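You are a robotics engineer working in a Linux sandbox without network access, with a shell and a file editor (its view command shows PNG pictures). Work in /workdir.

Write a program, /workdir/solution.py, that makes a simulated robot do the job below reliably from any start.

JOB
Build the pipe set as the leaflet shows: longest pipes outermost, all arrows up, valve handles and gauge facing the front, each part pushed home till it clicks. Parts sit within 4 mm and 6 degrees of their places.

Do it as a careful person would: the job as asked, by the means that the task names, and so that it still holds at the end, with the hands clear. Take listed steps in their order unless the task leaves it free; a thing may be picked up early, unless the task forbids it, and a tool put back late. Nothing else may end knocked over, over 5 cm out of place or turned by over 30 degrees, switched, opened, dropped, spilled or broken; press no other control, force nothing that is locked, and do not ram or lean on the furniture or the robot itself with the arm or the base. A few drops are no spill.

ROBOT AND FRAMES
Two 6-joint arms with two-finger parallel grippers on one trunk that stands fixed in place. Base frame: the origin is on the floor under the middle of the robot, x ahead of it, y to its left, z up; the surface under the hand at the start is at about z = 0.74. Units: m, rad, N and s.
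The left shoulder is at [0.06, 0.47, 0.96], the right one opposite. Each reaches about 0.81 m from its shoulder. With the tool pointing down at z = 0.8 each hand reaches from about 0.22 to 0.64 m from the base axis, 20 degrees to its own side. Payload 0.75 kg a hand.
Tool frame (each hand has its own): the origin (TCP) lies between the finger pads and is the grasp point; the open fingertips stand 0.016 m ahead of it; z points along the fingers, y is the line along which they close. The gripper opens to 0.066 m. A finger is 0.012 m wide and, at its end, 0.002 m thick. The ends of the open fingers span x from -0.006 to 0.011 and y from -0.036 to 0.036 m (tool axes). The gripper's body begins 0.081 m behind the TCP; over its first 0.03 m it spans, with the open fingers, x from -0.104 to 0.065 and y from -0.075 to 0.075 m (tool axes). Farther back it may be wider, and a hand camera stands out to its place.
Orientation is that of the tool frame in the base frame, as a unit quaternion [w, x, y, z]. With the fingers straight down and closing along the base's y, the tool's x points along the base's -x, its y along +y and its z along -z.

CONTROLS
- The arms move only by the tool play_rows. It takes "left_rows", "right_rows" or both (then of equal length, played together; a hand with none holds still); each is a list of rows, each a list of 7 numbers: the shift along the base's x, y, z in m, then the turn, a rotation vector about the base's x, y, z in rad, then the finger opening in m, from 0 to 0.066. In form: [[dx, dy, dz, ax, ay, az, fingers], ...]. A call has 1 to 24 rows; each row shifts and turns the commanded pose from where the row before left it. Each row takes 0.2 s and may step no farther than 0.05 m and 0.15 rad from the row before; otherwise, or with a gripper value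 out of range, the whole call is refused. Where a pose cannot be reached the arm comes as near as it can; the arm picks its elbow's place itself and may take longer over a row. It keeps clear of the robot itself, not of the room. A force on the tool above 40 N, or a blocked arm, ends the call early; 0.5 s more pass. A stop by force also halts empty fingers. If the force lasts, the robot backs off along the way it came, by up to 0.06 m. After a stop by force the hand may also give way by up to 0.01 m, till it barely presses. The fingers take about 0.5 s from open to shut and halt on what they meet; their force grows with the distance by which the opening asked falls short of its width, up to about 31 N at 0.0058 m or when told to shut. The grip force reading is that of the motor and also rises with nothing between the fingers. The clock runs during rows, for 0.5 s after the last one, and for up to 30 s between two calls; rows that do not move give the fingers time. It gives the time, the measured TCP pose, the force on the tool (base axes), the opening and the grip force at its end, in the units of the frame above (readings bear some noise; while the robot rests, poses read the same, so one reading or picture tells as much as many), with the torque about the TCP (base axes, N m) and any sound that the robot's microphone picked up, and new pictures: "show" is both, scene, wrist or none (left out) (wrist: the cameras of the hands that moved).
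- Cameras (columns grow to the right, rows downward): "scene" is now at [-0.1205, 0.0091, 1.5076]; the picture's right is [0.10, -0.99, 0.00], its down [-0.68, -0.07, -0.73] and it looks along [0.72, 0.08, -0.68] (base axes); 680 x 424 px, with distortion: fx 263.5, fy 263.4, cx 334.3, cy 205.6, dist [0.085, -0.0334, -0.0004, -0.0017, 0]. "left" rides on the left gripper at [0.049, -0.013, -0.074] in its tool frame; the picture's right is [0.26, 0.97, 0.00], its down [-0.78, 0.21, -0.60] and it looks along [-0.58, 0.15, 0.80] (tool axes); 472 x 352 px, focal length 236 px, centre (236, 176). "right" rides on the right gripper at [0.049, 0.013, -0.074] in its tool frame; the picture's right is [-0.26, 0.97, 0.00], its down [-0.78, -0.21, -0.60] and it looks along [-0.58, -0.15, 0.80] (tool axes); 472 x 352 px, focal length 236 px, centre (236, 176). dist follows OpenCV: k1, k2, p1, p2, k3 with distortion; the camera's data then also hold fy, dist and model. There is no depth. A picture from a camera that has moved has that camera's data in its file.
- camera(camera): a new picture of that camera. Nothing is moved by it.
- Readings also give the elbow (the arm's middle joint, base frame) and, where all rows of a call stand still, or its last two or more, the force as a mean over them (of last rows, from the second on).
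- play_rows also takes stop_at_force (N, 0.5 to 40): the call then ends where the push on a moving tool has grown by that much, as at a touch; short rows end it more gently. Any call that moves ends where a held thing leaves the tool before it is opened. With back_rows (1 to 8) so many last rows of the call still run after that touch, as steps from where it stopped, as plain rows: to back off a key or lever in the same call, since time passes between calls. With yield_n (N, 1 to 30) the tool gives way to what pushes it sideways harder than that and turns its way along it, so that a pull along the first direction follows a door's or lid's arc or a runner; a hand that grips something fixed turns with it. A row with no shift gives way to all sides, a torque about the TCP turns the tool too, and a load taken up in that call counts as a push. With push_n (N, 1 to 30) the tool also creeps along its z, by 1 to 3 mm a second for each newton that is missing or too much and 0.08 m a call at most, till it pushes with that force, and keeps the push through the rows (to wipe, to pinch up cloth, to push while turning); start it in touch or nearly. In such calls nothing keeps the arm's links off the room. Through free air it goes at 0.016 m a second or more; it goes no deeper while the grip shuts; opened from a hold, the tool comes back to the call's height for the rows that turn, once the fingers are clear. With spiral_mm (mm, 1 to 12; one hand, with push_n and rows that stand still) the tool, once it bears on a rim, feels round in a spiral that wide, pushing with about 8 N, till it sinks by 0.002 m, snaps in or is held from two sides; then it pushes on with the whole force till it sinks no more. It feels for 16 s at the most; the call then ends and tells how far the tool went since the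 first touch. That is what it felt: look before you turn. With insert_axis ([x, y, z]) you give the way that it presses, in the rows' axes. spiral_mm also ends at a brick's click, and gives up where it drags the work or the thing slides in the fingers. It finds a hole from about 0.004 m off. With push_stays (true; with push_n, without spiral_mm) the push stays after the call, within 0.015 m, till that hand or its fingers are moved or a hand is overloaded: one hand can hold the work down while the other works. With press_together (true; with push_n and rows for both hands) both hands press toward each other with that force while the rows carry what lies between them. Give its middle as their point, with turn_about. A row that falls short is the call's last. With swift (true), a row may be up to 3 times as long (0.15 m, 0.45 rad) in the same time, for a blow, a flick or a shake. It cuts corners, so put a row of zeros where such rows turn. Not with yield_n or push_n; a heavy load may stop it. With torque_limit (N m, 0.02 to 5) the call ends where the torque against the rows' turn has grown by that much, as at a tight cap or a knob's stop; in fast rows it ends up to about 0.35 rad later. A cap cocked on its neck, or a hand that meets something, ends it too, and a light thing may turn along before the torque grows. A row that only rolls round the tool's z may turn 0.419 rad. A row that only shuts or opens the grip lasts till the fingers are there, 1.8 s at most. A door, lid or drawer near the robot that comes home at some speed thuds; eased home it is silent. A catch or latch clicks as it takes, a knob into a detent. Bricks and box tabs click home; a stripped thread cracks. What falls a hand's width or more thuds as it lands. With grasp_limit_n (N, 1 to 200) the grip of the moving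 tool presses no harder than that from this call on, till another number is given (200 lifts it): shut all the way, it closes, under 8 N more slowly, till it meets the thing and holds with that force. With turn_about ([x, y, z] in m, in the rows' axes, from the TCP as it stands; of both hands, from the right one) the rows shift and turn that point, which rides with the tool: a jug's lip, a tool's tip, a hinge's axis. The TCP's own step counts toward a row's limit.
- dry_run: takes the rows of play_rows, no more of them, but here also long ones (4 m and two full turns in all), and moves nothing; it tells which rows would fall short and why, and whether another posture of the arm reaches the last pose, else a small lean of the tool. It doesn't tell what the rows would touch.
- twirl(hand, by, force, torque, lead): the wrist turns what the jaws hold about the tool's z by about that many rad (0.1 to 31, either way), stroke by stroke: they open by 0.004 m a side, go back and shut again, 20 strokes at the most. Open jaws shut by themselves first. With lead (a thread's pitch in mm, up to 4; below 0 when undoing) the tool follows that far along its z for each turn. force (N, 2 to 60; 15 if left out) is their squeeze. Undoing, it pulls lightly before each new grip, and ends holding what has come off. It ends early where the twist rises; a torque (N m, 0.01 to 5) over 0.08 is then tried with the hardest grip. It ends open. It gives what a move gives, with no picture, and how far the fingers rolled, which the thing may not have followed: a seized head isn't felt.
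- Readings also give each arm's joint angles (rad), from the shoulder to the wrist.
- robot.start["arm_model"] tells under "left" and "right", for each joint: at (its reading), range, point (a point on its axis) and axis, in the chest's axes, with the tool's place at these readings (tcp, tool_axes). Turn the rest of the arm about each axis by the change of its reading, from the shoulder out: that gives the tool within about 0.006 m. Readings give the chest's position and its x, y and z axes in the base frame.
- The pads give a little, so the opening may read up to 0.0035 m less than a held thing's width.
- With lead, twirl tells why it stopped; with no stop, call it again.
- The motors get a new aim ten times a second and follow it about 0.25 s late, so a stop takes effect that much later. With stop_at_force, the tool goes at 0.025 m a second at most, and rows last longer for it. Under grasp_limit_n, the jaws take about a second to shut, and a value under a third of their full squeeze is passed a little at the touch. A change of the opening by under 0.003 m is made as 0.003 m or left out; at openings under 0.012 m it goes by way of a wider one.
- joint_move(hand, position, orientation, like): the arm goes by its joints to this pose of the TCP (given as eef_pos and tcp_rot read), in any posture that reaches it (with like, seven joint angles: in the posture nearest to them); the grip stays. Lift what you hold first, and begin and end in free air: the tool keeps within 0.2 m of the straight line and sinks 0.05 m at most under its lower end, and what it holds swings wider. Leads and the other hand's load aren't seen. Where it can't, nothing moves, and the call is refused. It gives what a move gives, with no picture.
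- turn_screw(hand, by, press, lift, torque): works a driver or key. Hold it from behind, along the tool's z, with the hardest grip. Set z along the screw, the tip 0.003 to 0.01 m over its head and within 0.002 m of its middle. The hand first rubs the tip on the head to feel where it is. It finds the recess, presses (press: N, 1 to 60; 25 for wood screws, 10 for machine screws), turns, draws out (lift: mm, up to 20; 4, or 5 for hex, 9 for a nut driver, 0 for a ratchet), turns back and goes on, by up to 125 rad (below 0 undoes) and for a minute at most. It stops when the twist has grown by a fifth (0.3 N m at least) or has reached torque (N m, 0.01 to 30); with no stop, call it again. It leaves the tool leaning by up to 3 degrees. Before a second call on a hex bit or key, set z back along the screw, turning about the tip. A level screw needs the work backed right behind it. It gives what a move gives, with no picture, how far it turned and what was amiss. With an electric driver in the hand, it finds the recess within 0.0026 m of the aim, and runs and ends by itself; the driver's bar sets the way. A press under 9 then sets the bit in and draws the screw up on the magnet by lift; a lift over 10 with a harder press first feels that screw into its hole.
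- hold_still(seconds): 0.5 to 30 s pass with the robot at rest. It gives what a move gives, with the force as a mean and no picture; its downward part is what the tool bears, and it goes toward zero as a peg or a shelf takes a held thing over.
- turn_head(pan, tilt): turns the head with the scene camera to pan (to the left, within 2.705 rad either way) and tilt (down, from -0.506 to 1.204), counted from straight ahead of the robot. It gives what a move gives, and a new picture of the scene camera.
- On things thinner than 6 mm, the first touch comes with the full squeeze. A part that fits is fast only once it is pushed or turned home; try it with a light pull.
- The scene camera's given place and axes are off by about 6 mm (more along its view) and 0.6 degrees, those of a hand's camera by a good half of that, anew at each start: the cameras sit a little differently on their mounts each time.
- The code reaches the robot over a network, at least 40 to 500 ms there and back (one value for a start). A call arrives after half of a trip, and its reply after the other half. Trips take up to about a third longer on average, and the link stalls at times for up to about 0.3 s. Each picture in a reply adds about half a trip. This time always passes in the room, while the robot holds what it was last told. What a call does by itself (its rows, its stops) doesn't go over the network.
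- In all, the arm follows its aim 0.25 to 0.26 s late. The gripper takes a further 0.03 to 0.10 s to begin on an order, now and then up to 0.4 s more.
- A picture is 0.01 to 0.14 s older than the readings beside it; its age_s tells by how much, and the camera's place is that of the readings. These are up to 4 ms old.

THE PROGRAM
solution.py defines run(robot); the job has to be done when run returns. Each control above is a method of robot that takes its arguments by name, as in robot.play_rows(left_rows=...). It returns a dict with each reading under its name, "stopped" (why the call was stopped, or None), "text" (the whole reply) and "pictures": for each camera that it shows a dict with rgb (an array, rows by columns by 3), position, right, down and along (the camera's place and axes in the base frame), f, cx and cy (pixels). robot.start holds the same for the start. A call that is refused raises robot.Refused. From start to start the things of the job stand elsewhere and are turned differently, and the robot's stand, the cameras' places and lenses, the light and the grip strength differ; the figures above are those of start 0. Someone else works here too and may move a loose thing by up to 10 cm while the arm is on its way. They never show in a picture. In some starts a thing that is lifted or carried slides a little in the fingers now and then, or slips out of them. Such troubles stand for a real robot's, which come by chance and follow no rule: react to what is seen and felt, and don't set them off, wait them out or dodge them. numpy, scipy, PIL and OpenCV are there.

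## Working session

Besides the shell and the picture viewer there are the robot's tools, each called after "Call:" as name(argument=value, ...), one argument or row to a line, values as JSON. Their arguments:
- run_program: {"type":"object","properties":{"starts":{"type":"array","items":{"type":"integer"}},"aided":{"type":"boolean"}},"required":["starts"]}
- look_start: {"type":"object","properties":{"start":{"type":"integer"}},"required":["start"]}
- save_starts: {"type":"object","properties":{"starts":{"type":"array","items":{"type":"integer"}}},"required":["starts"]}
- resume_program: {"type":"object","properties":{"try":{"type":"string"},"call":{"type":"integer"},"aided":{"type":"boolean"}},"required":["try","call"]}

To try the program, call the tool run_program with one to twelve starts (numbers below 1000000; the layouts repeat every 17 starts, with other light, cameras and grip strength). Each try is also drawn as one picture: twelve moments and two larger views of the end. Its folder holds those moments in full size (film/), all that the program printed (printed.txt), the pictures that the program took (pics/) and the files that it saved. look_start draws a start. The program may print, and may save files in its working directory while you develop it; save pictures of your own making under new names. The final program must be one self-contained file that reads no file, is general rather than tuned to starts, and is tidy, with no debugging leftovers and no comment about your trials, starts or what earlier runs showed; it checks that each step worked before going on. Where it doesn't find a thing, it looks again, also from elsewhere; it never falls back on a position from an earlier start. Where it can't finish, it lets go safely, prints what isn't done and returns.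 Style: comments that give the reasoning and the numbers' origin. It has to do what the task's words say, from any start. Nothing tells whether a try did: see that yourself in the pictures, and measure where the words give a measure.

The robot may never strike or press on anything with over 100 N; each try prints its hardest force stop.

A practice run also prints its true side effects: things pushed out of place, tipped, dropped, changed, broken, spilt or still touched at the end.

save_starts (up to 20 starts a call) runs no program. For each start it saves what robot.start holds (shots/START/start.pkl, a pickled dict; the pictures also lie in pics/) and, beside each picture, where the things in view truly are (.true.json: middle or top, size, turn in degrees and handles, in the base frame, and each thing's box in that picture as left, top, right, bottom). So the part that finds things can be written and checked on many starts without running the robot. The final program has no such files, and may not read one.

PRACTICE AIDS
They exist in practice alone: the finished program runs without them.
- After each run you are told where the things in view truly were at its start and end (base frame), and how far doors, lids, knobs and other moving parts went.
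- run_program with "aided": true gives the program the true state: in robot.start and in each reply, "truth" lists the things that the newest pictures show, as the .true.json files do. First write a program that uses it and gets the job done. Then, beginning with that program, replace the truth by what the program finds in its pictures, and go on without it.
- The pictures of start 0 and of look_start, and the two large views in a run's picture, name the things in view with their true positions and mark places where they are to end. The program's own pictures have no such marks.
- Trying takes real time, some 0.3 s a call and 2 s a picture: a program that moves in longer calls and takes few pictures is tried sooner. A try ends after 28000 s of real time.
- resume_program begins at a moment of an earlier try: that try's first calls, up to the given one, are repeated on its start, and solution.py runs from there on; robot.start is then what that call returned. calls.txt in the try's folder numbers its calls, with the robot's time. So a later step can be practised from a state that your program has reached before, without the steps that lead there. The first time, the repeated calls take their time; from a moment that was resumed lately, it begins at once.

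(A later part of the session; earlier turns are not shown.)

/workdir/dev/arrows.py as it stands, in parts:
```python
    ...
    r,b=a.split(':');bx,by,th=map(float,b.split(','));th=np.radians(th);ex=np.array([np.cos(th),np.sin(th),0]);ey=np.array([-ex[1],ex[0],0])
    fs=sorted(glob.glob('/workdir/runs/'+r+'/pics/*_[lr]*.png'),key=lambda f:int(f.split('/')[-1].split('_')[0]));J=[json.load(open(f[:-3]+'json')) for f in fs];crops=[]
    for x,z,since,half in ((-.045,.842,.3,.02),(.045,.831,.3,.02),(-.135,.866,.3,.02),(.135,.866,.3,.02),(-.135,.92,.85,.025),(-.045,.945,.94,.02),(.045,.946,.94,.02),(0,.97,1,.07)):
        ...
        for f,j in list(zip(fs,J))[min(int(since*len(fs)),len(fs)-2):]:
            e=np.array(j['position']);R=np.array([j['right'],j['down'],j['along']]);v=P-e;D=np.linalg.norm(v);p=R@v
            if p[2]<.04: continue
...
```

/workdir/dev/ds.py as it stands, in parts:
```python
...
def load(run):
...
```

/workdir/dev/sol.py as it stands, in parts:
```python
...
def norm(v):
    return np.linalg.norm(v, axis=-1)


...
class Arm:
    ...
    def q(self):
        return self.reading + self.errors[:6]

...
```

View /workdir/v/a.png

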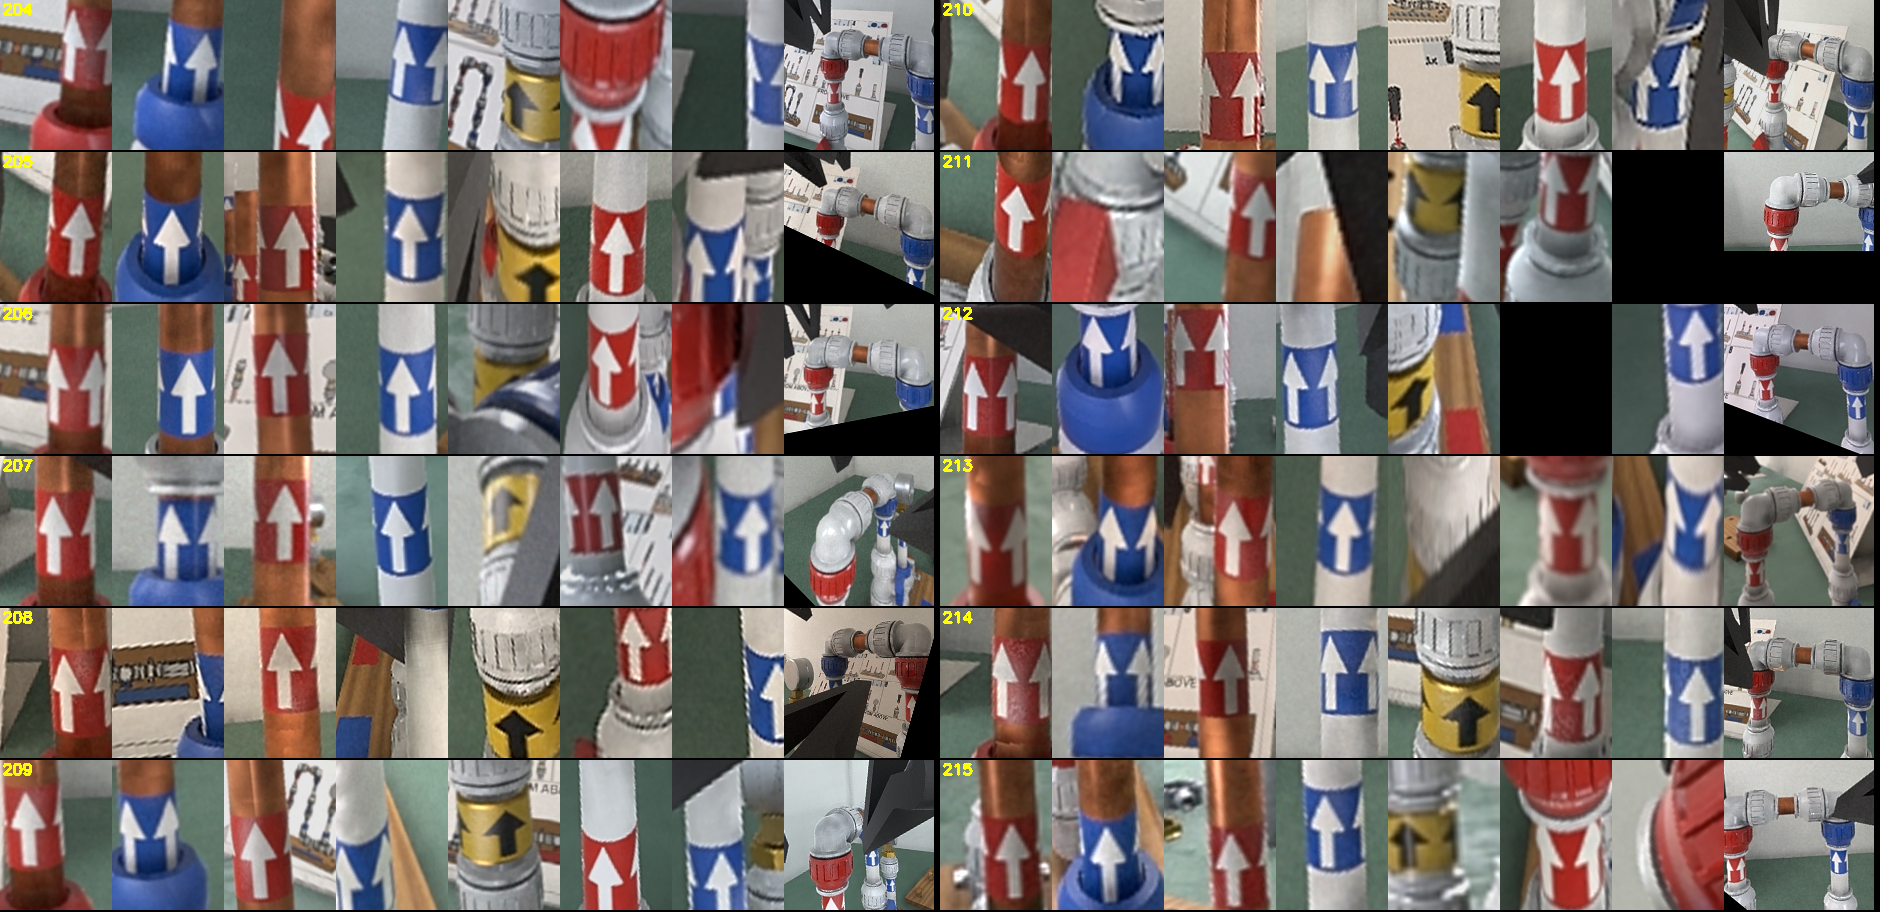

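```bash
cd /workdir/dev; cat > ends.py <<'EOF'
"""ends.py out runs: last film frame, cropped round the red and blue parts"""
import sys,glob,cv2,numpy as np
ims=[]
for r in sys.argv[2:]:
    im=cv2.imread(sorted(glob.glob('/workdir/runs/'+r+'/film/*'))[-1]);f=im.astype(int)
    m=((f[...,2]>f[...,1]*2)&(f[...,2]>f[...,0]*2)&(f[...,2]>50))|((f[...,0]>f[...,2]*2)&(f[...,0]>f[...,1]*1.4)&(f[...,0]>50));y,x=np.nonzero(m)
    cx,cy=int(np.clip(np.median(x),95,545)),int(np.clip(np.median(y)-15,70,330));c=cv2.resize(im[cy-70:cy+70,cx-95:cx+95],None,fx=2.5,fy=2.5,interpolation=cv2.INTER_LANCZOS4)
    c=np.clip(c*(240/np.percentile(c,99.5)),0,255).astype('u1');cv2.putText(c,r[-3:],(4,20),0,.7,(0,255,255),2);ims.append(c)
ims+=[0*ims[0]]*(-len(ims)%4)
cv2.imwrite(sys.argv[1],np.vstack([np.hstack(ims[i:i+4]) for i in range(0,len(ims),4)]))
EOF
python3 ends.py /workdir/v/a.png $(cd ../runs; ls -d 031_*)
cat > band.py <<'EOF'
"""band.py out run:bx,by,turn:x,z,since ...: eight upright crops of one arrow band"""
import sys,glob,json,cv2,numpy as np
rows=[]
for a in sys.argv[2:]:
    r,b,c=a.split(':');bx,by,th=map(float,b.split(','));x,z,since=map(float,c.split(','));th=np.radians(th);ex=np.array([np.cos(th),np.sin(th),0]);ey=np.array([-ex[1],ex[0],0])
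    fs=sorted(glob.glob('/workdir/runs/'+r+'/pics/*_[lr]*.png'),key=lambda f:int(f.split('/')[-1].split('_')[0]));P=np.array([bx,by,z])+x*ex+.005*ey;c=[];h=.035
    for f in fs[int(since*len(fs)):]:
        j=json.load(open(f[:-3]+'json'));e=np.array(j['position']);R=np.array([j['right'],j['down'],j['along']]);v=P-e;D=np.linalg.norm(v);p=R@v
        if p[2]<.05 or (abs(p[:2]/p[2])>[.9,.66]).any(): continue
        s=np.cross(v,[0,0,1]);s/=np.linalg.norm(s);C=np.array([P-h*s+[0,0,h],P+h*s+[0,0,h],P+h*s-[0,0,h],P-h*s-[0,0,h]]);q=(C-e)@R.T;u=q[:,:2]/q[:,2:]*236+[236,176]
        im=cv2.warpPerspective(cv2.imread(f),cv2.getPerspectiveTransform(u.astype('f4'),np.array([[0,0],[150,0],[150,150],[0,150]],'f4')),(150,150),flags=cv2.INTER_CUBIC)
        if im[50:100,50:100].mean()>55: c.append((np.hypot(*v[:2])/D/max(D,.12),im))
    c=[t[1] for t in sorted(c,key=lambda t:-t[0])][:20:2];row=np.hstack(c+[np.zeros((150,150,3),'u1')]*(10-len(c)));cv2.putText(row,r[-3:],(2,14),0,.5,(0,255,255),2);rows.append(row)
cv2.imwrite(sys.argv[1],np.vstack(rows))
EOF
python3 band.py /workdir/v/b.png 031_start211:.53,.014,-88:.045,.831,.25 031_start211:.53,.014,-88:.135,.866,.3 031_start211:.53,.014,-88:.045,.946,.88 031_start208:.559,.002,93:.135,.866,.3 031_start208:.559,.002,93:.045,.831,.3 031_start213:.449,-.045,-2:-.135,.92,.72 031_start206:.455,.031,-95:.045,.946,.88
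```

```text
(no output)
```

View /workdir/v/a.png

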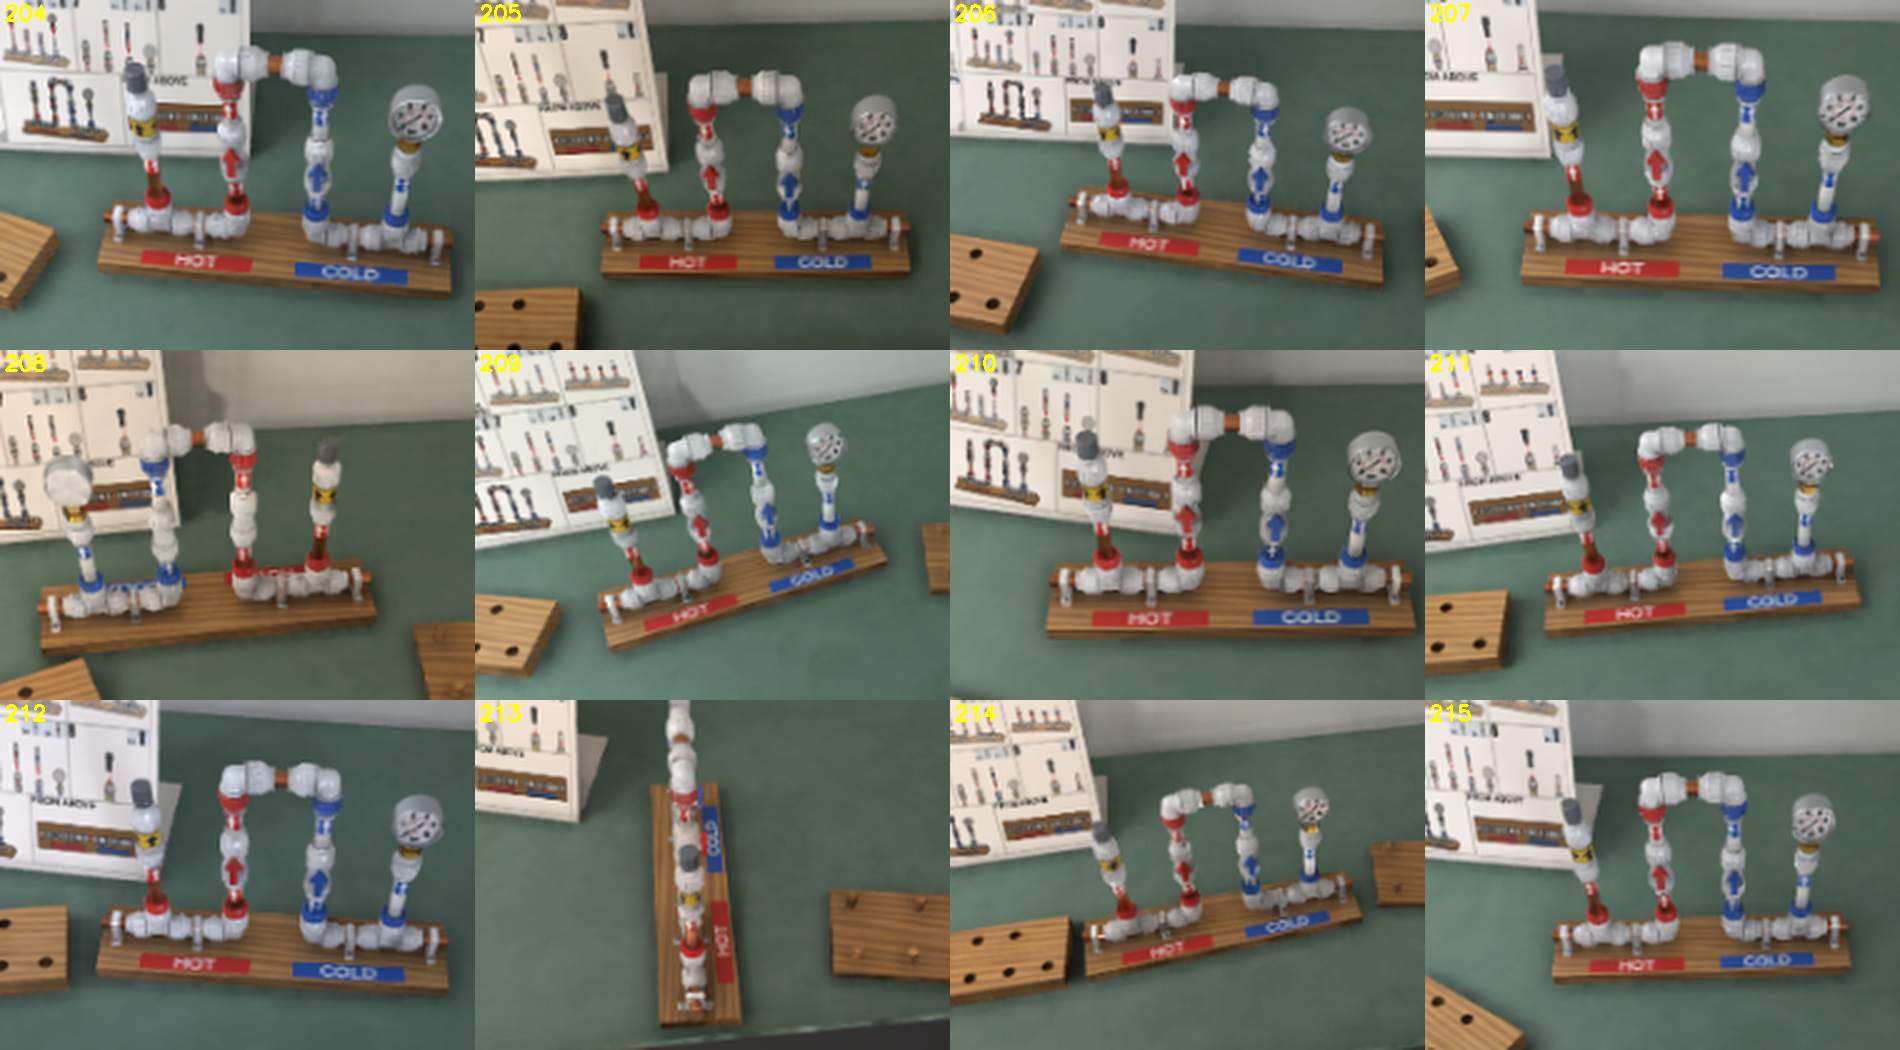

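View /workdir/v/b.png

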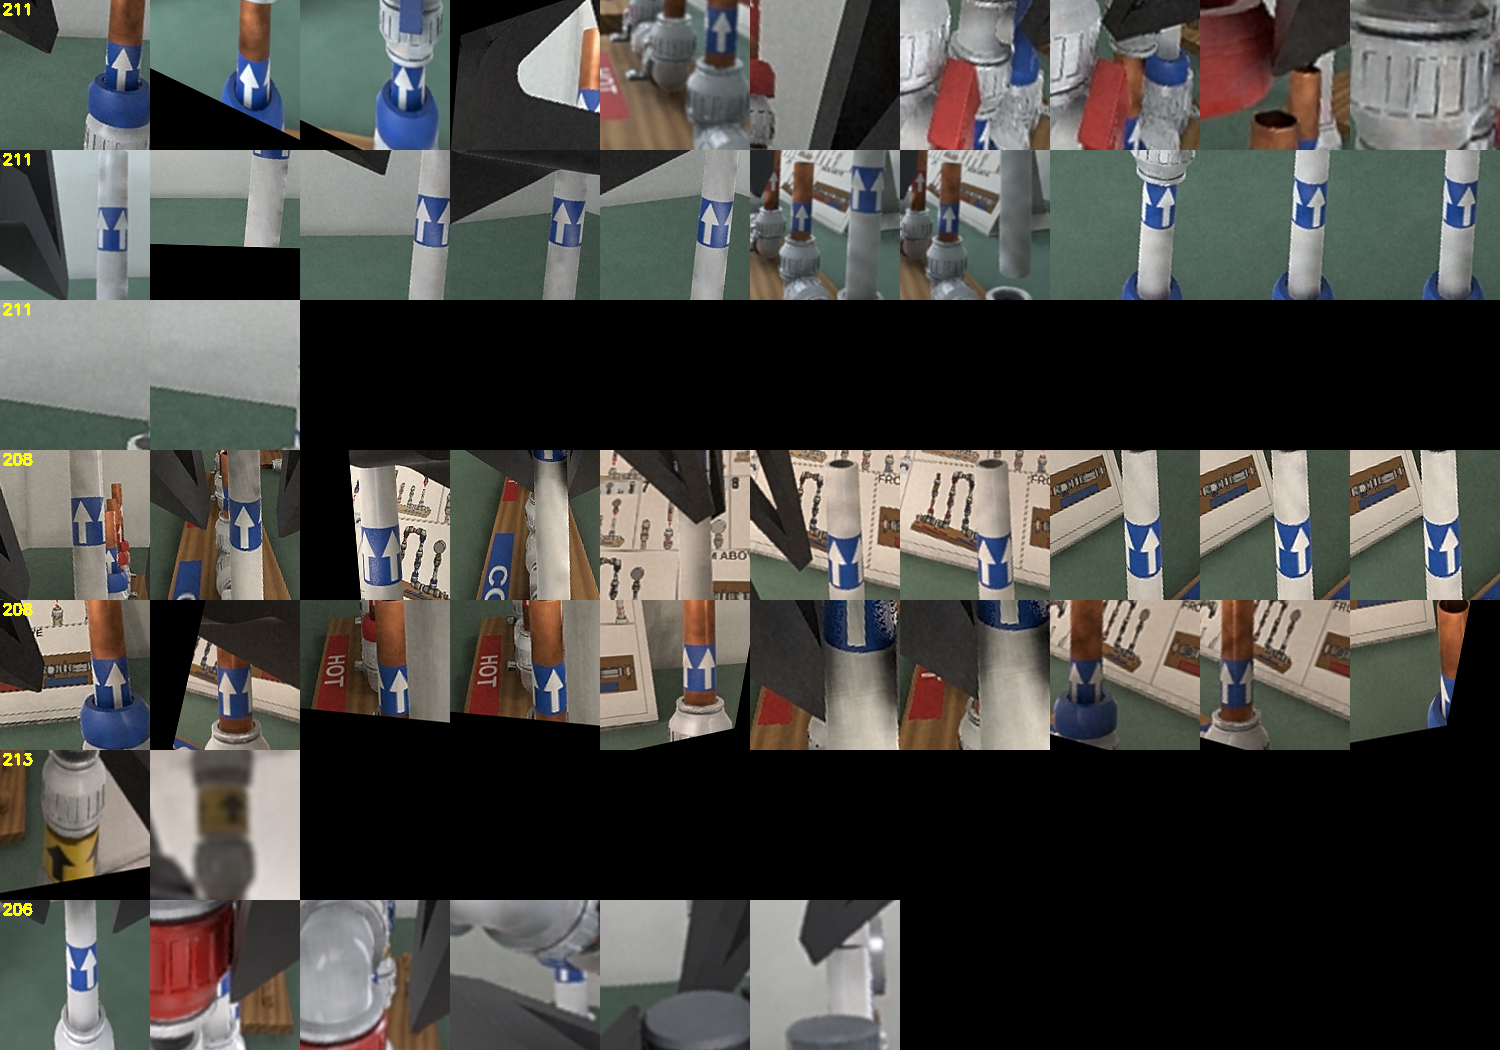

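Call:
run_program(
  starts=[216,217,218,219,220,222,224,225,230,233,234,237],
)

```text
start 216: the program ran to its end; ended at 1531 s after 623 calls; force stops 0; side effects: none; picture: runs/032_start216/film.png
truly, at the start (base frame, m): riser board middle [0.508, 0.031, 0.777], turned -91.0 degrees; red taped copper pipe middle [0.45, 0.413, 0.792], turned -70.0 degrees; blue taped copper pipe middle [0.484, 0.319, 0.786], turned -70.0 degrees; long copper pipe middle [0.494, 0.482, 0.804], turned -70.0 degrees; long plastic pipe middle [0.511, 0.435, 0.804], turned -70.0 degrees; red collet cover middle [0.3, 0.351, 0.747], turned 111.0 degrees; red collet cover middle [0.419, 0.074, 0.747], turned 51.0 degrees; blue collet cover middle [0.397, 0.176, 0.747], turned 47.0 degrees; blue collet cover middle [0.346, 0.023, 0.747], turned -34.0 degrees; red service valve middle [0.338, -0.237, 0.759], turned 102.0 degrees; blue service valve middle [0.315, -0.411, 0.79], turned -102.0 degrees; check valve middle [0.333, -0.346, 0.793], turned -102.0 degrees; push-on gauge middle [0.399, -0.439, 0.803], turned -102.0 degrees; red taped plastic pipe middle [0.527, 0.388, 0.786], turned -70.0 degrees; blue taped plastic pipe middle [0.434, 0.46, 0.792], turned -70.0 degrees; grey blanking plug middle [0.28, 0.195, 0.749], turned -144.0 degrees
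truly, at the end (base frame, m): riser board middle [0.509, 0.031, 0.777], turned -90.0 degrees; red taped copper pipe middle [0.514, 0.076, 0.835], turned 115.0 degrees; blue taped copper pipe middle [0.514, -0.014, 0.829], turned 159.0 degrees; long copper pipe middle [0.515, 0.166, 0.847], turned 27.0 degrees; long plastic pipe middle [0.513, -0.104, 0.847], turned -17.0 degrees; red collet cover middle [0.514, 0.076, 0.817], turned -133.0 degrees; red collet cover middle [0.515, 0.166, 0.817], turned -31.0 degrees; blue collet cover middle [0.514, -0.014, 0.817], turned 14.0 degrees; blue collet cover middle [0.513, -0.104, 0.817], turned 45.0 degrees; red service valve middle [0.51, 0.076, 0.893], turned -91.0 degrees; blue service valve middle [0.509, -0.014, 0.881], turned -88.0 degrees; check valve middle [0.515, 0.166, 0.92], turned -120.0 degrees; push-on gauge middle [0.513, -0.104, 0.93], turned -88.0 degrees; red taped plastic pipe middle [0.514, 0.076, 0.945], turned -133.0 degrees; blue taped plastic pipe middle [0.514, -0.014, 0.939], turned -159.0 degrees; grey blanking plug middle [0.515, 0.166, 0.958], turned -177.0 degrees
Looking again: the collet cover on the blue taped copper pipe is not where it was.
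16 of 16 parts have clicked home.

start 217: the program ran to its end; ended at 1945 s after 723 calls; force stops 0; side effects: none; picture: runs/032_start217/film.png
truly, at the start (base frame, m): riser board middle [0.618, -0.071, 0.777], turned -159.0 degrees; red taped copper pipe middle [0.422, 0.274, 0.792], turned -77.0 degrees; blue taped copper pipe middle [0.443, 0.177, 0.786], turned -77.0 degrees; long copper pipe middle [0.473, 0.337, 0.804], turned -77.0 degrees; long plastic pipe middle [0.484, 0.288, 0.804], turned -77.0 degrees; red collet cover middle [0.308, 0.305, 0.747], turned -105.0 degrees; red collet cover middle [0.309, -0.116, 0.747], turned -39.0 degrees; blue collet cover middle [0.595, 0.121, 0.747], turned -114.0 degrees; blue collet cover middle [0.444, 0.087, 0.747], turned 79.0 degrees; red service valve middle [0.521, -0.303, 0.79], turned -105.0 degrees; blue service valve middle [0.485, -0.434, 0.79], turned -105.0 degrees; check valve middle [0.507, -0.37, 0.793], turned -105.0 degrees; push-on gauge middle [0.568, -0.467, 0.803], turned -105.0 degrees; red taped plastic pipe middle [0.495, 0.24, 0.786], turned -77.0 degrees; blue taped plastic pipe middle [0.411, 0.323, 0.792], turned -77.0 degrees; grey blanking plug middle [0.281, 0.002, 0.749], turned -178.0 degrees
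truly, at the end (base frame, m): riser board middle [0.449, -0.167, 0.777], turned -159.0 degrees; red taped copper pipe middle [0.493, -0.155, 0.835], turned 169.0 degrees; blue taped copper pipe middle [0.409, -0.188, 0.829], turned 176.0 degrees; long copper pipe middle [0.577, -0.123, 0.847], turned -168.0 degrees; long plastic pipe middle [0.325, -0.22, 0.847], turned -30.0 degrees; red collet cover middle [0.493, -0.155, 0.817], turned -157.0 degrees; red collet cover middle [0.577, -0.123, 0.817], turned 118.0 degrees; blue collet cover middle [0.409, -0.188, 0.817], turned 23.0 degrees; blue collet cover middle [0.325, -0.22, 0.817], turned 176.0 degrees; red service valve middle [0.491, -0.151, 0.893], turned -159.0 degrees; blue service valve middle [0.407, -0.183, 0.881], turned -160.0 degrees; check valve middle [0.577, -0.123, 0.92], turned 20.0 degrees; push-on gauge middle [0.325, -0.22, 0.93], turned -157.0 degrees; red taped plastic pipe middle [0.493, -0.155, 0.945], turned 135.0 degrees; blue taped plastic pipe middle [0.409, -0.187, 0.939], turned -42.0 degrees; grey blanking plug middle [0.577, -0.123, 0.958], turned -115.0 degrees
Looking again: a row fell short.
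16 of 16 parts have clicked home.

start 218: the program ran to its end; ended at 1754 s after 711 calls; force stops 0; side effects: none; picture: runs/032_start218/film.png
truly, at the start (base frame, m): riser board middle [0.469, -0.03, 0.777], turned -91.0 degrees; red taped copper pipe middle [0.369, 0.343, 0.792], turned -52.0 degrees; blue taped copper pipe middle [0.431, 0.264, 0.786], turned -52.0 degrees; long copper pipe middle [0.388, 0.422, 0.804], turned -52.0 degrees; long plastic pipe middle [0.419, 0.383, 0.804], turned -52.0 degrees; red collet cover middle [0.339, 0.072, 0.747], turned 59.0 degrees; red collet cover middle [0.35, -0.111, 0.747], turned -50.0 degrees; blue collet cover middle [0.353, -0.252, 0.747], turned 132.0 degrees; blue collet cover middle [0.598, -0.173, 0.747], turned -55.0 degrees; red service valve middle [0.307, -0.354, 0.79], turned -75.0 degrees; blue service valve middle [0.374, -0.516, 0.762], turned -35.0 degrees; check valve middle [0.329, -0.418, 0.793], turned -75.0 degrees; push-on gauge middle [0.43, -0.472, 0.803], turned -75.0 degrees; red taped plastic pipe middle [0.45, 0.343, 0.786], turned -52.0 degrees; blue taped plastic pipe middle [0.338, 0.382, 0.792], turned -52.0 degrees; grey blanking plug middle [0.258, 0.385, 0.749], turned 47.0 degrees
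truly, at the end (base frame, m): riser board middle [0.468, -0.029, 0.777], turned -91.0 degrees; red taped copper pipe middle [0.474, 0.016, 0.835], turned 158.0 degrees; blue taped copper pipe middle [0.473, -0.074, 0.829], turned -116.0 degrees; long copper pipe middle [0.476, 0.106, 0.847], turned -58.0 degrees; long plastic pipe middle [0.471, -0.164, 0.847], turned -74.0 degrees; red collet cover middle [0.476, 0.106, 0.817], turned -179.0 degrees; red collet cover middle [0.474, 0.016, 0.817], turned -21.0 degrees; blue collet cover middle [0.473, -0.074, 0.817], turned -179.0 degrees; blue collet cover middle [0.471, -0.164, 0.817], turned -25.0 degrees; red service valve middle [0.469, 0.016, 0.893], turned -90.0 degrees; blue service valve middle [0.468, -0.074, 0.881], turned -92.0 degrees; check valve middle [0.476, 0.106, 0.92], turned 45.0 degrees; push-on gauge middle [0.471, -0.164, 0.93], turned -90.0 degrees; red taped plastic pipe middle [0.474, 0.016, 0.945], turned 12.0 degrees; blue taped plastic pipe middle [0.473, -0.074, 0.939], turned -148.0 degrees; grey blanking plug middle [0.476, 0.106, 0.958], turned 117.0 degrees
Looking again: the long plastic pipe caught on the rim.
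Looking again: the long plastic pipe caught on the rim.
16 of 16 parts have clicked home.

start 219: the program ran to its end; ended at 1651 s after 607 calls; force stops 0; side effects: none; picture: runs/032_start219/film.png
truly, at the start (base frame, m): riser board middle [0.445, 0.005, 0.777], turned -89.0 degrees; red taped copper pipe middle [0.456, 0.411, 0.792], turned -106.0 degrees; blue taped copper pipe middle [0.428, 0.315, 0.786], turned -106.0 degrees; long copper pipe middle [0.531, 0.442, 0.804], turned -106.0 degrees; long plastic pipe middle [0.517, 0.393, 0.804], turned -106.0 degrees; red collet cover middle [0.354, 0.277, 0.747], turned 161.0 degrees; red collet cover middle [0.29, -0.119, 0.747], turned -161.0 degrees; blue collet cover middle [0.554, 0.085, 0.747], turned 11.0 degrees; blue collet cover middle [0.597, -0.111, 0.747], turned -122.0 degrees; red service valve middle [0.432, -0.254, 0.79], turned -106.0 degrees; blue service valve middle [0.393, -0.385, 0.79], turned -106.0 degrees; check valve middle [0.395, -0.319, 0.767], turned -62.0 degrees; push-on gauge middle [0.475, -0.419, 0.803], turned -106.0 degrees; red taped plastic pipe middle [0.503, 0.345, 0.786], turned -106.0 degrees; blue taped plastic pipe middle [0.469, 0.459, 0.792], turned -106.0 degrees; grey blanking plug middle [0.498, 0.238, 0.749], turned -108.0 degrees
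truly, at the end (base frame, m): riser board middle [0.444, 0.008, 0.777], turned -90.0 degrees; red taped copper pipe middle [0.449, 0.053, 0.835], turned 77.0 degrees; blue taped copper pipe middle [0.449, -0.037, 0.829], turned -19.0 degrees; long copper pipe middle [0.448, 0.143, 0.847], turned -116.0 degrees; long plastic pipe middle [0.45, -0.127, 0.847], turned 135.0 degrees; red collet cover middle [0.448, 0.143, 0.817], turned 128.0 degrees; red collet cover middle [0.449, 0.053, 0.817], turned -53.0 degrees; blue collet cover middle [0.449, -0.037, 0.817], turned 41.0 degrees; blue collet cover middle [0.45, -0.127, 0.817], turned -88.0 degrees; red service valve middle [0.444, 0.053, 0.893], turned -90.0 degrees; blue service valve middle [0.445, -0.037, 0.881], turned -91.0 degrees; check valve middle [0.448, 0.143, 0.92], turned -135.0 degrees; push-on gauge middle [0.45, -0.127, 0.93], turned -89.0 degrees; red taped plastic pipe middle [0.449, 0.053, 0.945], turned 111.0 degrees; blue taped plastic pipe middle [0.449, -0.037, 0.939], turned 108.0 degrees; grey blanking plug middle [0.448, 0.143, 0.958], turned 88.0 degrees
16 of 16 parts have clicked home.

start 220: the program ran to its end; ended at 1573 s after 624 calls; force stops 0; side effects: none; picture: runs/032_start220/film.png
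truly, at the start (base frame, m): riser board middle [0.571, 0.005, 0.777], turned 97.0 degrees; red taped copper pipe middle [0.48, 0.42, 0.792], turned -100.0 degrees; blue taped copper pipe middle [0.464, 0.321, 0.786], turned -100.0 degrees; long copper pipe middle [0.552, 0.458, 0.804], turned -100.0 degrees; long plastic pipe middle [0.543, 0.409, 0.804], turned -100.0 degrees; red collet cover middle [0.343, 0.193, 0.747], turned 37.0 degrees; red collet cover middle [0.347, -0.204, 0.747], turned -134.0 degrees; blue collet cover middle [0.368, 0.415, 0.747], turned -4.0 degrees; blue collet cover middle [0.448, 0.055, 0.747], turned 103.0 degrees; red service valve middle [0.463, -0.283, 0.79], turned -83.0 degrees; blue service valve middle [0.477, -0.461, 0.761], turned -55.0 degrees; check valve middle [0.49, -0.387, 0.767], turned 58.0 degrees; push-on gauge middle [0.569, -0.417, 0.803], turned -83.0 degrees; red taped plastic pipe middle [0.535, 0.36, 0.786], turned -100.0 degrees; blue taped plastic pipe middle [0.489, 0.469, 0.792], turned -100.0 degrees; grey blanking plug middle [0.459, 0.58, 0.749], turned -163.0 degrees
truly, at the end (base frame, m): riser board middle [0.573, 0.006, 0.777], turned 97.0 degrees; red taped copper pipe middle [0.573, -0.039, 0.835], turned 175.0 degrees; blue taped copper pipe middle [0.562, 0.05, 0.829], turned 128.0 degrees; long copper pipe middle [0.584, -0.128, 0.847], turned -82.0 degrees; long plastic pipe middle [0.551, 0.14, 0.847], turned -93.0 degrees; red collet cover middle [0.573, -0.039, 0.817], turned 169.0 degrees; red collet cover middle [0.584, -0.128, 0.817], turned -21.0 degrees; blue collet cover middle [0.562, 0.05, 0.817], turned -86.0 degrees; blue collet cover middle [0.551, 0.14, 0.817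], turned 15.0 degrees; red service valve middle [0.578, -0.038, 0.893], turned 97.0 degrees; blue service valve middle [0.567, 0.051, 0.881], turned 95.0 degrees; check valve middle [0.584, -0.128, 0.92], turned -174.0 degrees; push-on gauge middle [0.552, 0.14, 0.93], turned 99.0 degrees; red taped plastic pipe middle [0.573, -0.039, 0.945], turned -154.0 degrees; blue taped plastic pipe middle [0.562, 0.05, 0.939], turned -69.0 degrees; grey blanking plug middle [0.584, -0.128, 0.958], turned 141.0 degrees
16 of 16 parts have clicked home.

start 222: the program ran to its end; ended at 1903 s after 673 calls; force stops 0; side effects: none; picture: runs/032_start222/film.png
truly, at the start (base frame, m): riser board middle [0.397, 0.035, 0.777], turned -91.0 degrees; red taped copper pipe middle [0.23, 0.384, 0.792], turned -88.0 degrees; blue taped copper pipe middle [0.233, 0.284, 0.786], turned -88.0 degrees; long copper pipe middle [0.293, 0.436, 0.804], turned -88.0 degrees; long plastic pipe middle [0.294, 0.386, 0.804], turned -88.0 degrees; red collet cover middle [0.293, 0.15, 0.747], turned -35.0 degrees; red collet cover middle [0.523, -0.175, 0.747], turned 43.0 degrees; blue collet cover middle [0.385, 0.367, 0.747], turned 31.0 degrees; blue collet cover middle [0.278, 0.001, 0.747], turned 64.0 degrees; red service valve middle [0.274, -0.243, 0.759], turned 66.0 degrees; blue service valve middle [0.216, -0.456, 0.759], turned -145.0 degrees; check valve middle [0.257, -0.352, 0.793], turned -96.0 degrees; push-on gauge middle [0.332, -0.439, 0.803], turned -96.0 degrees; red taped plastic pipe middle [0.296, 0.336, 0.786], turned -88.0 degrees; blue taped plastic pipe middle [0.229, 0.434, 0.792], turned -88.0 degrees; grey blanking plug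 middle [0.366, 0.292, 0.749], turned 76.0 degrees
truly, at the end (base frame, m): riser board middle [0.394, 0.041, 0.777], turned -92.0 degrees; red taped copper pipe middle [0.401, 0.085, 0.835], turned 156.0 degrees; blue taped copper pipe middle [0.397, -0.004, 0.829], turned 64.0 degrees; long copper pipe middle [0.404, 0.175, 0.847], turned 58.0 degrees; long plastic pipe middle [0.394, -0.094, 0.847], turned -33.0 degrees; red collet cover middle [0.404, 0.175, 0.817], turned 133.0 degrees; red collet cover middle [0.401, 0.086, 0.817], turned -26.0 degrees; blue collet cover middle [0.397, -0.004, 0.817], turned 118.0 degrees; blue collet cover middle [0.394, -0.094, 0.817], turned -65.0 degrees; red service valve middle [0.396, 0.086, 0.893], turned -93.0 degrees; blue service valve middle [0.393, -0.004, 0.881], turned -93.0 degrees; check valve middle [0.404, 0.175, 0.92], turned 159.0 degrees; push-on gauge middle [0.394, -0.094, 0.93], turned -91.0 degrees; red taped plastic pipe middle [0.401, 0.085, 0.945], turned 121.0 degrees; blue taped plastic pipe middle [0.397, -0.004, 0.939], turned 11.0 degrees; grey blanking plug middle [0.404, 0.175, 0.958], turned 88.0 degrees
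Looking again: the collet cover on the blue taped copper pipe caught on the rim.
16 of 16 parts have clicked home.

start 224: the program ran to its end; ended at 2579 s after 888 calls; force stops 0; side effects: none; picture: runs/032_start224/film.png
truly, at the start (base frame, m): riser board middle [0.495, 0.02, 0.777], turned -90.0 degrees; red taped copper pipe middle [0.404, 0.411, 0.792], turned -61.0 degrees; blue taped copper pipe middle [0.452, 0.323, 0.786], turned -61.0 degrees; long copper pipe middle [0.436, 0.486, 0.804], turned -61.0 degrees; long plastic pipe middle [0.46, 0.442, 0.804], turned -61.0 degrees; red collet cover middle [0.368, 0.069, 0.747], turned -46.0 degrees; red collet cover middle [0.322, -0.154, 0.747], turned -156.0 degrees; blue collet cover middle [0.617, 0.068, 0.747], turned 164.0 degrees; blue collet cover middle [0.365, 0.127, 0.747], turned 34.0 degrees; red service valve middle [0.401, -0.171, 0.754], turned 86.0 degrees; blue service valve middle [0.364, -0.455, 0.759], turned -113.0 degrees; check valve middle [0.365, -0.337, 0.793], turned -79.0 degrees; push-on gauge middle [0.462, -0.398, 0.803], turned -79.0 degrees; red taped plastic pipe middle [0.484, 0.398, 0.786], turned -61.0 degrees; blue taped plastic pipe middle [0.379, 0.455, 0.792], turned -61.0 degrees; grey blanking plug middle [0.413, 0.191, 0.749], turned -68.0 degrees
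truly, at the end (base frame, m): riser board middle [0.494, 0.022, 0.777], turned -90.0 degrees; red taped copper pipe middle [0.499, 0.067, 0.835], turned 135.0 degrees; long copper pipe middle [0.499, 0.157, 0.847], turned -36.0 degrees; long plastic pipe middle [0.499, -0.113, 0.847], turned 7.0 degrees; red collet cover middle [0.499, 0.157, 0.817], turned -28.0 degrees; red collet cover middle [0.499, 0.067, 0.817], turned -72.0 degrees; blue collet cover middle [0.499, -0.113, 0.817], turned 100.0 degrees; blue collet cover middle [0.499, -0.023, 0.817], turned 5.0 degrees; red service valve middle [0.494, 0.067, 0.893], turned -90.0 degrees; blue service valve middle [0.494, -0.023, 0.881], turned -90.0 degrees; check valve middle [0.499, 0.157, 0.92], turned 36.0 degrees; push-on gauge middle [0.499, -0.113, 0.93], turned -88.0 degrees; red taped plastic pipe middle [0.499, 0.067, 0.945], turned 147.0 degrees; blue taped plastic pipe middle [0.334, 0.171, 0.787], turned 81.0 degrees; grey blanking plug middle [0.413, 0.191, 0.749], turned -68.0 degrees; test link middle [0.356, -0.049, 0.755], turned -45.0 degrees
Looking again: the part has slipped out.
Looking again: the blue service valve did not click.
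Looking again: the blue taped plastic pipe caught on the rim.
Looking again: the blue taped plastic pipe caught on the rim.
Looking again: the blue taped plastic pipe caught on the rim.
Looking again: the blue taped plastic pipe caught on the rim.
Looking again: the blue taped plastic pipe caught on the rim.
Looking again: the blue taped plastic pipe caught on the rim.
Looking again: the blue taped plastic pipe caught on the rim.
Stopped: the blue taped plastic pipe caught on the rim.
Not done: the blue taped plastic pipe is not fitted.
Not done: the blanking plug is not fitted.
Not done: the test link is not fitted.
13 of 16 parts have clicked home.

start 225: the program ran to its end; ended at 1731 s after 666 calls; force stops 0; side effects: none; picture: runs/032_start225/film.png
truly, at the start (base frame, m): riser board middle [0.555, 0.0, 0.777], turned 93.0 degrees; red taped copper pipe middle [0.348, 0.237, 0.792], turned -70.0 degrees; blue taped copper pipe middle [0.383, 0.143, 0.786], turned -70.0 degrees; long copper pipe middle [0.391, 0.306, 0.804], turned -70.0 degrees; long plastic pipe middle [0.408, 0.259, 0.804], turned -70.0 degrees; red collet cover middle [0.334, 0.025, 0.747], turned -102.0 degrees; red collet cover middle [0.297, -0.311, 0.747], turned -11.0 degrees; blue collet cover middle [0.366, -0.073, 0.747], turned -20.0 degrees; blue collet cover middle [0.29, -0.055, 0.747], turned 91.0 degrees; red service valve middle [0.403, -0.224, 0.754], turned 84.0 degrees; blue service valve middle [0.389, -0.413, 0.79], turned -91.0 degrees; check valve middle [0.377, -0.358, 0.765], turned 83.0 degrees; push-on gauge middle [0.478, -0.425, 0.803], turned -91.0 degrees; red taped plastic pipe middle [0.426, 0.212, 0.786], turned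 -70.0 degrees; blue taped plastic pipe middle [0.331, 0.284, 0.792], turned -70.0 degrees; grey blanking plug middle [0.459, 0.451, 0.749], turned 19.0 degrees
truly, at the end (base frame, m): riser board middle [0.552, 0.006, 0.777], turned 93.0 degrees; red taped copper pipe middle [0.549, -0.039, 0.835], turned -132.0 degrees; blue taped copper pipe middle [0.544, 0.051, 0.829], turned -172.0 degrees; long copper pipe middle [0.554, -0.129, 0.847], turned 127.0 degrees; long plastic pipe middle [0.54, 0.14, 0.847], turned -56.0 degrees; red collet cover middle [0.554, -0.129, 0.817], turned -38.0 degrees; red collet cover middle [0.549, -0.039, 0.817], turned 69.0 degrees; blue collet cover middle [0.54, 0.14, 0.817], turned -88.0 degrees; blue collet cover middle [0.544, 0.051, 0.817], turned -156.0 degrees; red service valve middle [0.554, -0.039, 0.893], turned 95.0 degrees; blue service valve middle [0.549, 0.051, 0.881], turned 93.0 degrees; check valve middle [0.554, -0.129, 0.92], turned -83.0 degrees; push-on gauge middle [0.54, 0.14, 0.93], turned 93.0 degrees; red taped plastic pipe middle [0.549, -0.039, 0.945], turned -125.0 degrees; blue taped plastic pipe middle [0.544, 0.05, 0.939], turned -163.0 degrees; grey blanking plug middle [0.554, -0.129, 0.958], turned 68.0 degrees
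Looking again: the red service valve did not click.
Looking again: the blanking plug is not where it was.
16 of 16 parts have clicked home.

start 230: the program ran to its end; ended at 1529 s after 655 calls; force stops 0; side effects: none; picture: runs/032_start230/film.png
truly, at the start (base frame, m): riser board middle [0.548, -0.051, 0.777], turned 4.0 degrees; red taped copper pipe middle [0.437, 0.422, 0.792], turned -71.0 degrees; blue taped copper pipe middle [0.47, 0.328, 0.786], turned -71.0 degrees; long copper pipe middle [0.48, 0.491, 0.804], turned -71.0 degrees; long plastic pipe middle [0.497, 0.443, 0.804], turned -71.0 degrees; red collet cover middle [0.45, 0.102, 0.747], turned 56.0 degrees; red collet cover middle [0.524, -0.174, 0.747], turned -37.0 degrees; blue collet cover middle [0.329, 0.375, 0.747], turned -145.0 degrees; blue collet cover middle [0.541, 0.076, 0.747], turned 173.0 degrees; red service valve middle [0.322, -0.181, 0.754], turned 46.0 degrees; blue service valve middle [0.289, -0.38, 0.79], turned -100.0 degrees; check valve middle [0.306, -0.314, 0.793], turned -100.0 degrees; push-on gauge middle [0.351, -0.4, 0.767], turned -40.0 degrees; red taped plastic pipe middle [0.514, 0.396, 0.786], turned -71.0 degrees; blue taped plastic pipe middle [0.42, 0.469, 0.792], turned -71.0 degrees; grey blanking plug middle [0.34, 0.291, 0.749], turned 106.0 degrees
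truly, at the end (base frame, m): riser board middle [0.442, -0.062, 0.777], turned 2.0 degrees; red taped copper pipe middle [0.397, -0.059, 0.835], turned -178.0 degrees; blue taped copper pipe middle [0.487, -0.055, 0.829], turned 180.0 degrees; long copper pipe middle [0.307, -0.063, 0.847], turned 24.0 degrees; long plastic pipe middle [0.577, -0.051, 0.847], turned -15.0 degrees; red collet cover middle [0.307, -0.063, 0.817], turned -56.0 degrees; red collet cover middle [0.397, -0.059, 0.817], turned 79.0 degrees; blue collet cover middle [0.487, -0.055, 0.817], turned -114.0 degrees; blue collet cover middle [0.577, -0.051, 0.817], turned 172.0 degrees; red service valve middle [0.397, -0.064, 0.893], turned 4.0 degrees; blue service valve middle [0.487, -0.06, 0.881], turned 2.0 degrees; check valve middle [0.307, -0.063, 0.92], turned -80.0 degrees; push-on gauge middle [0.577, -0.052, 0.93], turned 9.0 degrees; red taped plastic pipe middle [0.397, -0.059, 0.945], turned -23.0 degrees; blue taped plastic pipe middle [0.487, -0.055, 0.939], turned 152.0 degrees; grey blanking plug middle [0.307, -0.063, 0.958], turned 71.0 degrees
16 of 16 parts have clicked home.

start 233: the program ran to its end; ended at 1595 s after 617 calls; force stops 0; side effects: none; picture: runs/032_start233/film.png
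truly, at the start (base frame, m): riser board middle [0.508, 0.031, 0.777], turned -91.0 degrees; red taped copper pipe middle [0.45, 0.413, 0.792], turned -70.0 degrees; blue taped copper pipe middle [0.484, 0.319, 0.786], turned -70.0 degrees; long copper pipe middle [0.494, 0.482, 0.804], turned -70.0 degrees; long plastic pipe middle [0.511, 0.435, 0.804], turned -70.0 degrees; red collet cover middle [0.3, 0.351, 0.747], turned 111.0 degrees; red collet cover middle [0.419, 0.074, 0.747], turned 51.0 degrees; blue collet cover middle [0.397, 0.176, 0.747], turned 47.0 degrees; blue collet cover middle [0.346, 0.023, 0.747], turned -34.0 degrees; red service valve middle [0.338, -0.237, 0.759], turned 102.0 degrees; blue service valve middle [0.315, -0.411, 0.79], turned -102.0 degrees; check valve middle [0.333, -0.346, 0.793], turned -102.0 degrees; push-on gauge middle [0.399, -0.439, 0.803], turned -102.0 degrees; red taped plastic pipe middle [0.527, 0.388, 0.786], turned -70.0 degrees; blue taped plastic pipe middle [0.434, 0.461, 0.792], turned -70.0 degrees; grey blanking plug middle [0.28, 0.196, 0.749], turned -144.0 degrees
truly, at the end (base frame, m): riser board middle [0.508, 0.032, 0.777], turned -91.0 degrees; red taped copper pipe middle [0.514, 0.077, 0.835], turned 124.0 degrees; blue taped copper pipe middle [0.512, -0.013, 0.829], turned 179.0 degrees; long copper pipe middle [0.515, 0.167, 0.847], turned 57.0 degrees; long plastic pipe middle [0.51, -0.103, 0.847], turned -44.0 degrees; red collet cover middle [0.514, 0.077, 0.817], turned -137.0 degrees; red collet cover middle [0.515, 0.167, 0.817], turned 65.0 degrees; blue collet cover middle [0.512, -0.013, 0.817], turned 133.0 degrees; blue collet cover middle [0.51, -0.103, 0.817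], turned -49.0 degrees; red service valve middle [0.509, 0.077, 0.893], turned -91.0 degrees; blue service valve middle [0.507, -0.013, 0.881], turned -90.0 degrees; check valve middle [0.515, 0.167, 0.92], turned -114.0 degrees; push-on gauge middle [0.51, -0.103, 0.93], turned -90.0 degrees; red taped plastic pipe middle [0.514, 0.077, 0.945], turned -147.0 degrees; blue taped plastic pipe middle [0.512, -0.013, 0.939], turned 155.0 degrees; grey blanking plug middle [0.515, 0.167, 0.958], turned 172.0 degrees
16 of 16 parts have clicked home.

start 234: the program ran to its end; ended at 1712 s after 701 calls; force stops 0; side effects: none; picture: runs/032_start234/film.png
truly, at the start (base frame, m): riser board middle [0.618, -0.071, 0.777], turned -159.0 degrees; red taped copper pipe middle [0.422, 0.274, 0.792], turned -77.0 degrees; blue taped copper pipe middle [0.443, 0.177, 0.786], turned -77.0 degrees; long copper pipe middle [0.473, 0.337, 0.804], turned -77.0 degrees; long plastic pipe middle [0.484, 0.288, 0.804], turned -77.0 degrees; red collet cover middle [0.308, 0.305, 0.747], turned -105.0 degrees; red collet cover middle [0.309, -0.116, 0.747], turned -39.0 degrees; blue collet cover middle [0.595, 0.121, 0.747], turned -114.0 degrees; blue collet cover middle [0.444, 0.087, 0.747], turned 79.0 degrees; red service valve middle [0.521, -0.303, 0.79], turned -105.0 degrees; blue service valve middle [0.485, -0.434, 0.79], turned -105.0 degrees; check valve middle [0.507, -0.37, 0.793], turned -105.0 degrees; push-on gauge middle [0.568, -0.467, 0.803], turned -105.0 degrees; red taped plastic pipe middle [0.495, 0.239, 0.786], turned -77.0 degrees; blue taped plastic pipe middle [0.411, 0.323, 0.792], turned -77.0 degrees; grey blanking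 plug middle [0.281, 0.002, 0.749], turned -178.0 degrees
truly, at the end (base frame, m): riser board middle [0.476, -0.175, 0.777], turned -160.0 degrees; red taped copper pipe middle [0.52, -0.165, 0.835], turned 46.0 degrees; blue taped copper pipe middle [0.435, -0.195, 0.829], turned -179.0 degrees; long copper pipe middle [0.605, -0.135, 0.847], turned -146.0 degrees; long plastic pipe middle [0.35, -0.225, 0.847], turned -33.0 degrees; red collet cover middle [0.52, -0.165, 0.817], turned 51.0 degrees; red collet cover middle [0.605, -0.135, 0.817], turned 110.0 degrees; blue collet cover middle [0.435, -0.195, 0.817], turned 161.0 degrees; blue collet cover middle [0.35, -0.225, 0.817], turned 107.0 degrees; red service valve middle [0.518, -0.16, 0.893], turned -161.0 degrees; blue service valve middle [0.433, -0.191, 0.881], turned -161.0 degrees; check valve middle [0.605, -0.135, 0.92], turned 18.0 degrees; push-on gauge middle [0.35, -0.225, 0.93], turned -159.0 degrees; red taped plastic pipe middle [0.52, -0.165, 0.945], turned 157.0 degrees; blue taped plastic pipe middle [0.435, -0.195, 0.939], turned -38.0 degrees; grey blanking plug middle [0.605, -0.135, 0.958], turned -114.0 degrees
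Looking again: the left arm cannot reach along that line.
Looking again: the left arm cannot reach along that line.
16 of 16 parts have clicked home.

start 237: the program ran to its end; ended at 1929 s after 685 calls; force stops 0; side effects: none; picture: runs/032_start237/film.png
truly, at the start (base frame, m): riser board middle [0.571, 0.005, 0.777], turned 97.0 degrees; red taped copper pipe middle [0.48, 0.42, 0.792], turned -100.0 degrees; blue taped copper pipe middle [0.464, 0.321, 0.786], turned -100.0 degrees; long copper pipe middle [0.552, 0.458, 0.804], turned -100.0 degrees; long plastic pipe middle [0.543, 0.409, 0.804], turned -100.0 degrees; red collet cover middle [0.343, 0.193, 0.747], turned 37.0 degrees; red collet cover middle [0.347, -0.204, 0.747], turned -134.0 degrees; blue collet cover middle [0.368, 0.415, 0.747], turned -4.0 degrees; blue collet cover middle [0.448, 0.055, 0.747], turned 103.0 degrees; red service valve middle [0.463, -0.283, 0.79], turned -83.0 degrees; blue service valve middle [0.477, -0.461, 0.761], turned -55.0 degrees; check valve middle [0.49, -0.387, 0.767], turned 58.0 degrees; push-on gauge middle [0.569, -0.417, 0.803], turned -83.0 degrees; red taped plastic pipe middle [0.535, 0.36, 0.786], turned -100.0 degrees; blue taped plastic pipe middle [0.489, 0.469, 0.792], turned -100.0 degrees; grey blanking plug middle [0.459, 0.58, 0.749], turned -163.0 degrees
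truly, at the end (base frame, m): riser board middle [0.571, 0.005, 0.777], turned 98.0 degrees; red taped copper pipe middle [0.572, -0.041, 0.835], turned 173.0 degrees; long copper pipe middle [0.584, -0.13, 0.847], turned 100.0 degrees; long plastic pipe middle [0.548, 0.138, 0.847], turned -5.0 degrees; red collet cover middle [0.572, -0.041, 0.817], turned 171.0 degrees; red collet cover middle [0.584, -0.13, 0.817], turned -108.0 degrees; blue collet cover middle [0.56, 0.049, 0.817], turned -90.0 degrees; blue collet cover middle [0.548, 0.138, 0.817], turned 111.0 degrees; red service valve middle [0.576, -0.04, 0.893], turned 98.0 degrees; blue service valve middle [0.564, 0.049, 0.881], turned 97.0 degrees; check valve middle [0.584, -0.13, 0.92], turned -167.0 degrees; push-on gauge middle [0.548, 0.138, 0.93], turned 96.0 degrees; red taped plastic pipe middle [0.572, -0.041, 0.945], turned -152.0 degrees; blue taped plastic pipe middle [0.56, 0.048, 0.939], turned 127.0 degrees; grey blanking plug middle [0.584, -0.13, 0.958], turned 83.0 degrees; test link middle [0.566, 0.004, 0.986], turned 98.0 degrees
Looking again: the red service valve caught on the rim.
16 of 16 parts have clicked home.
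```

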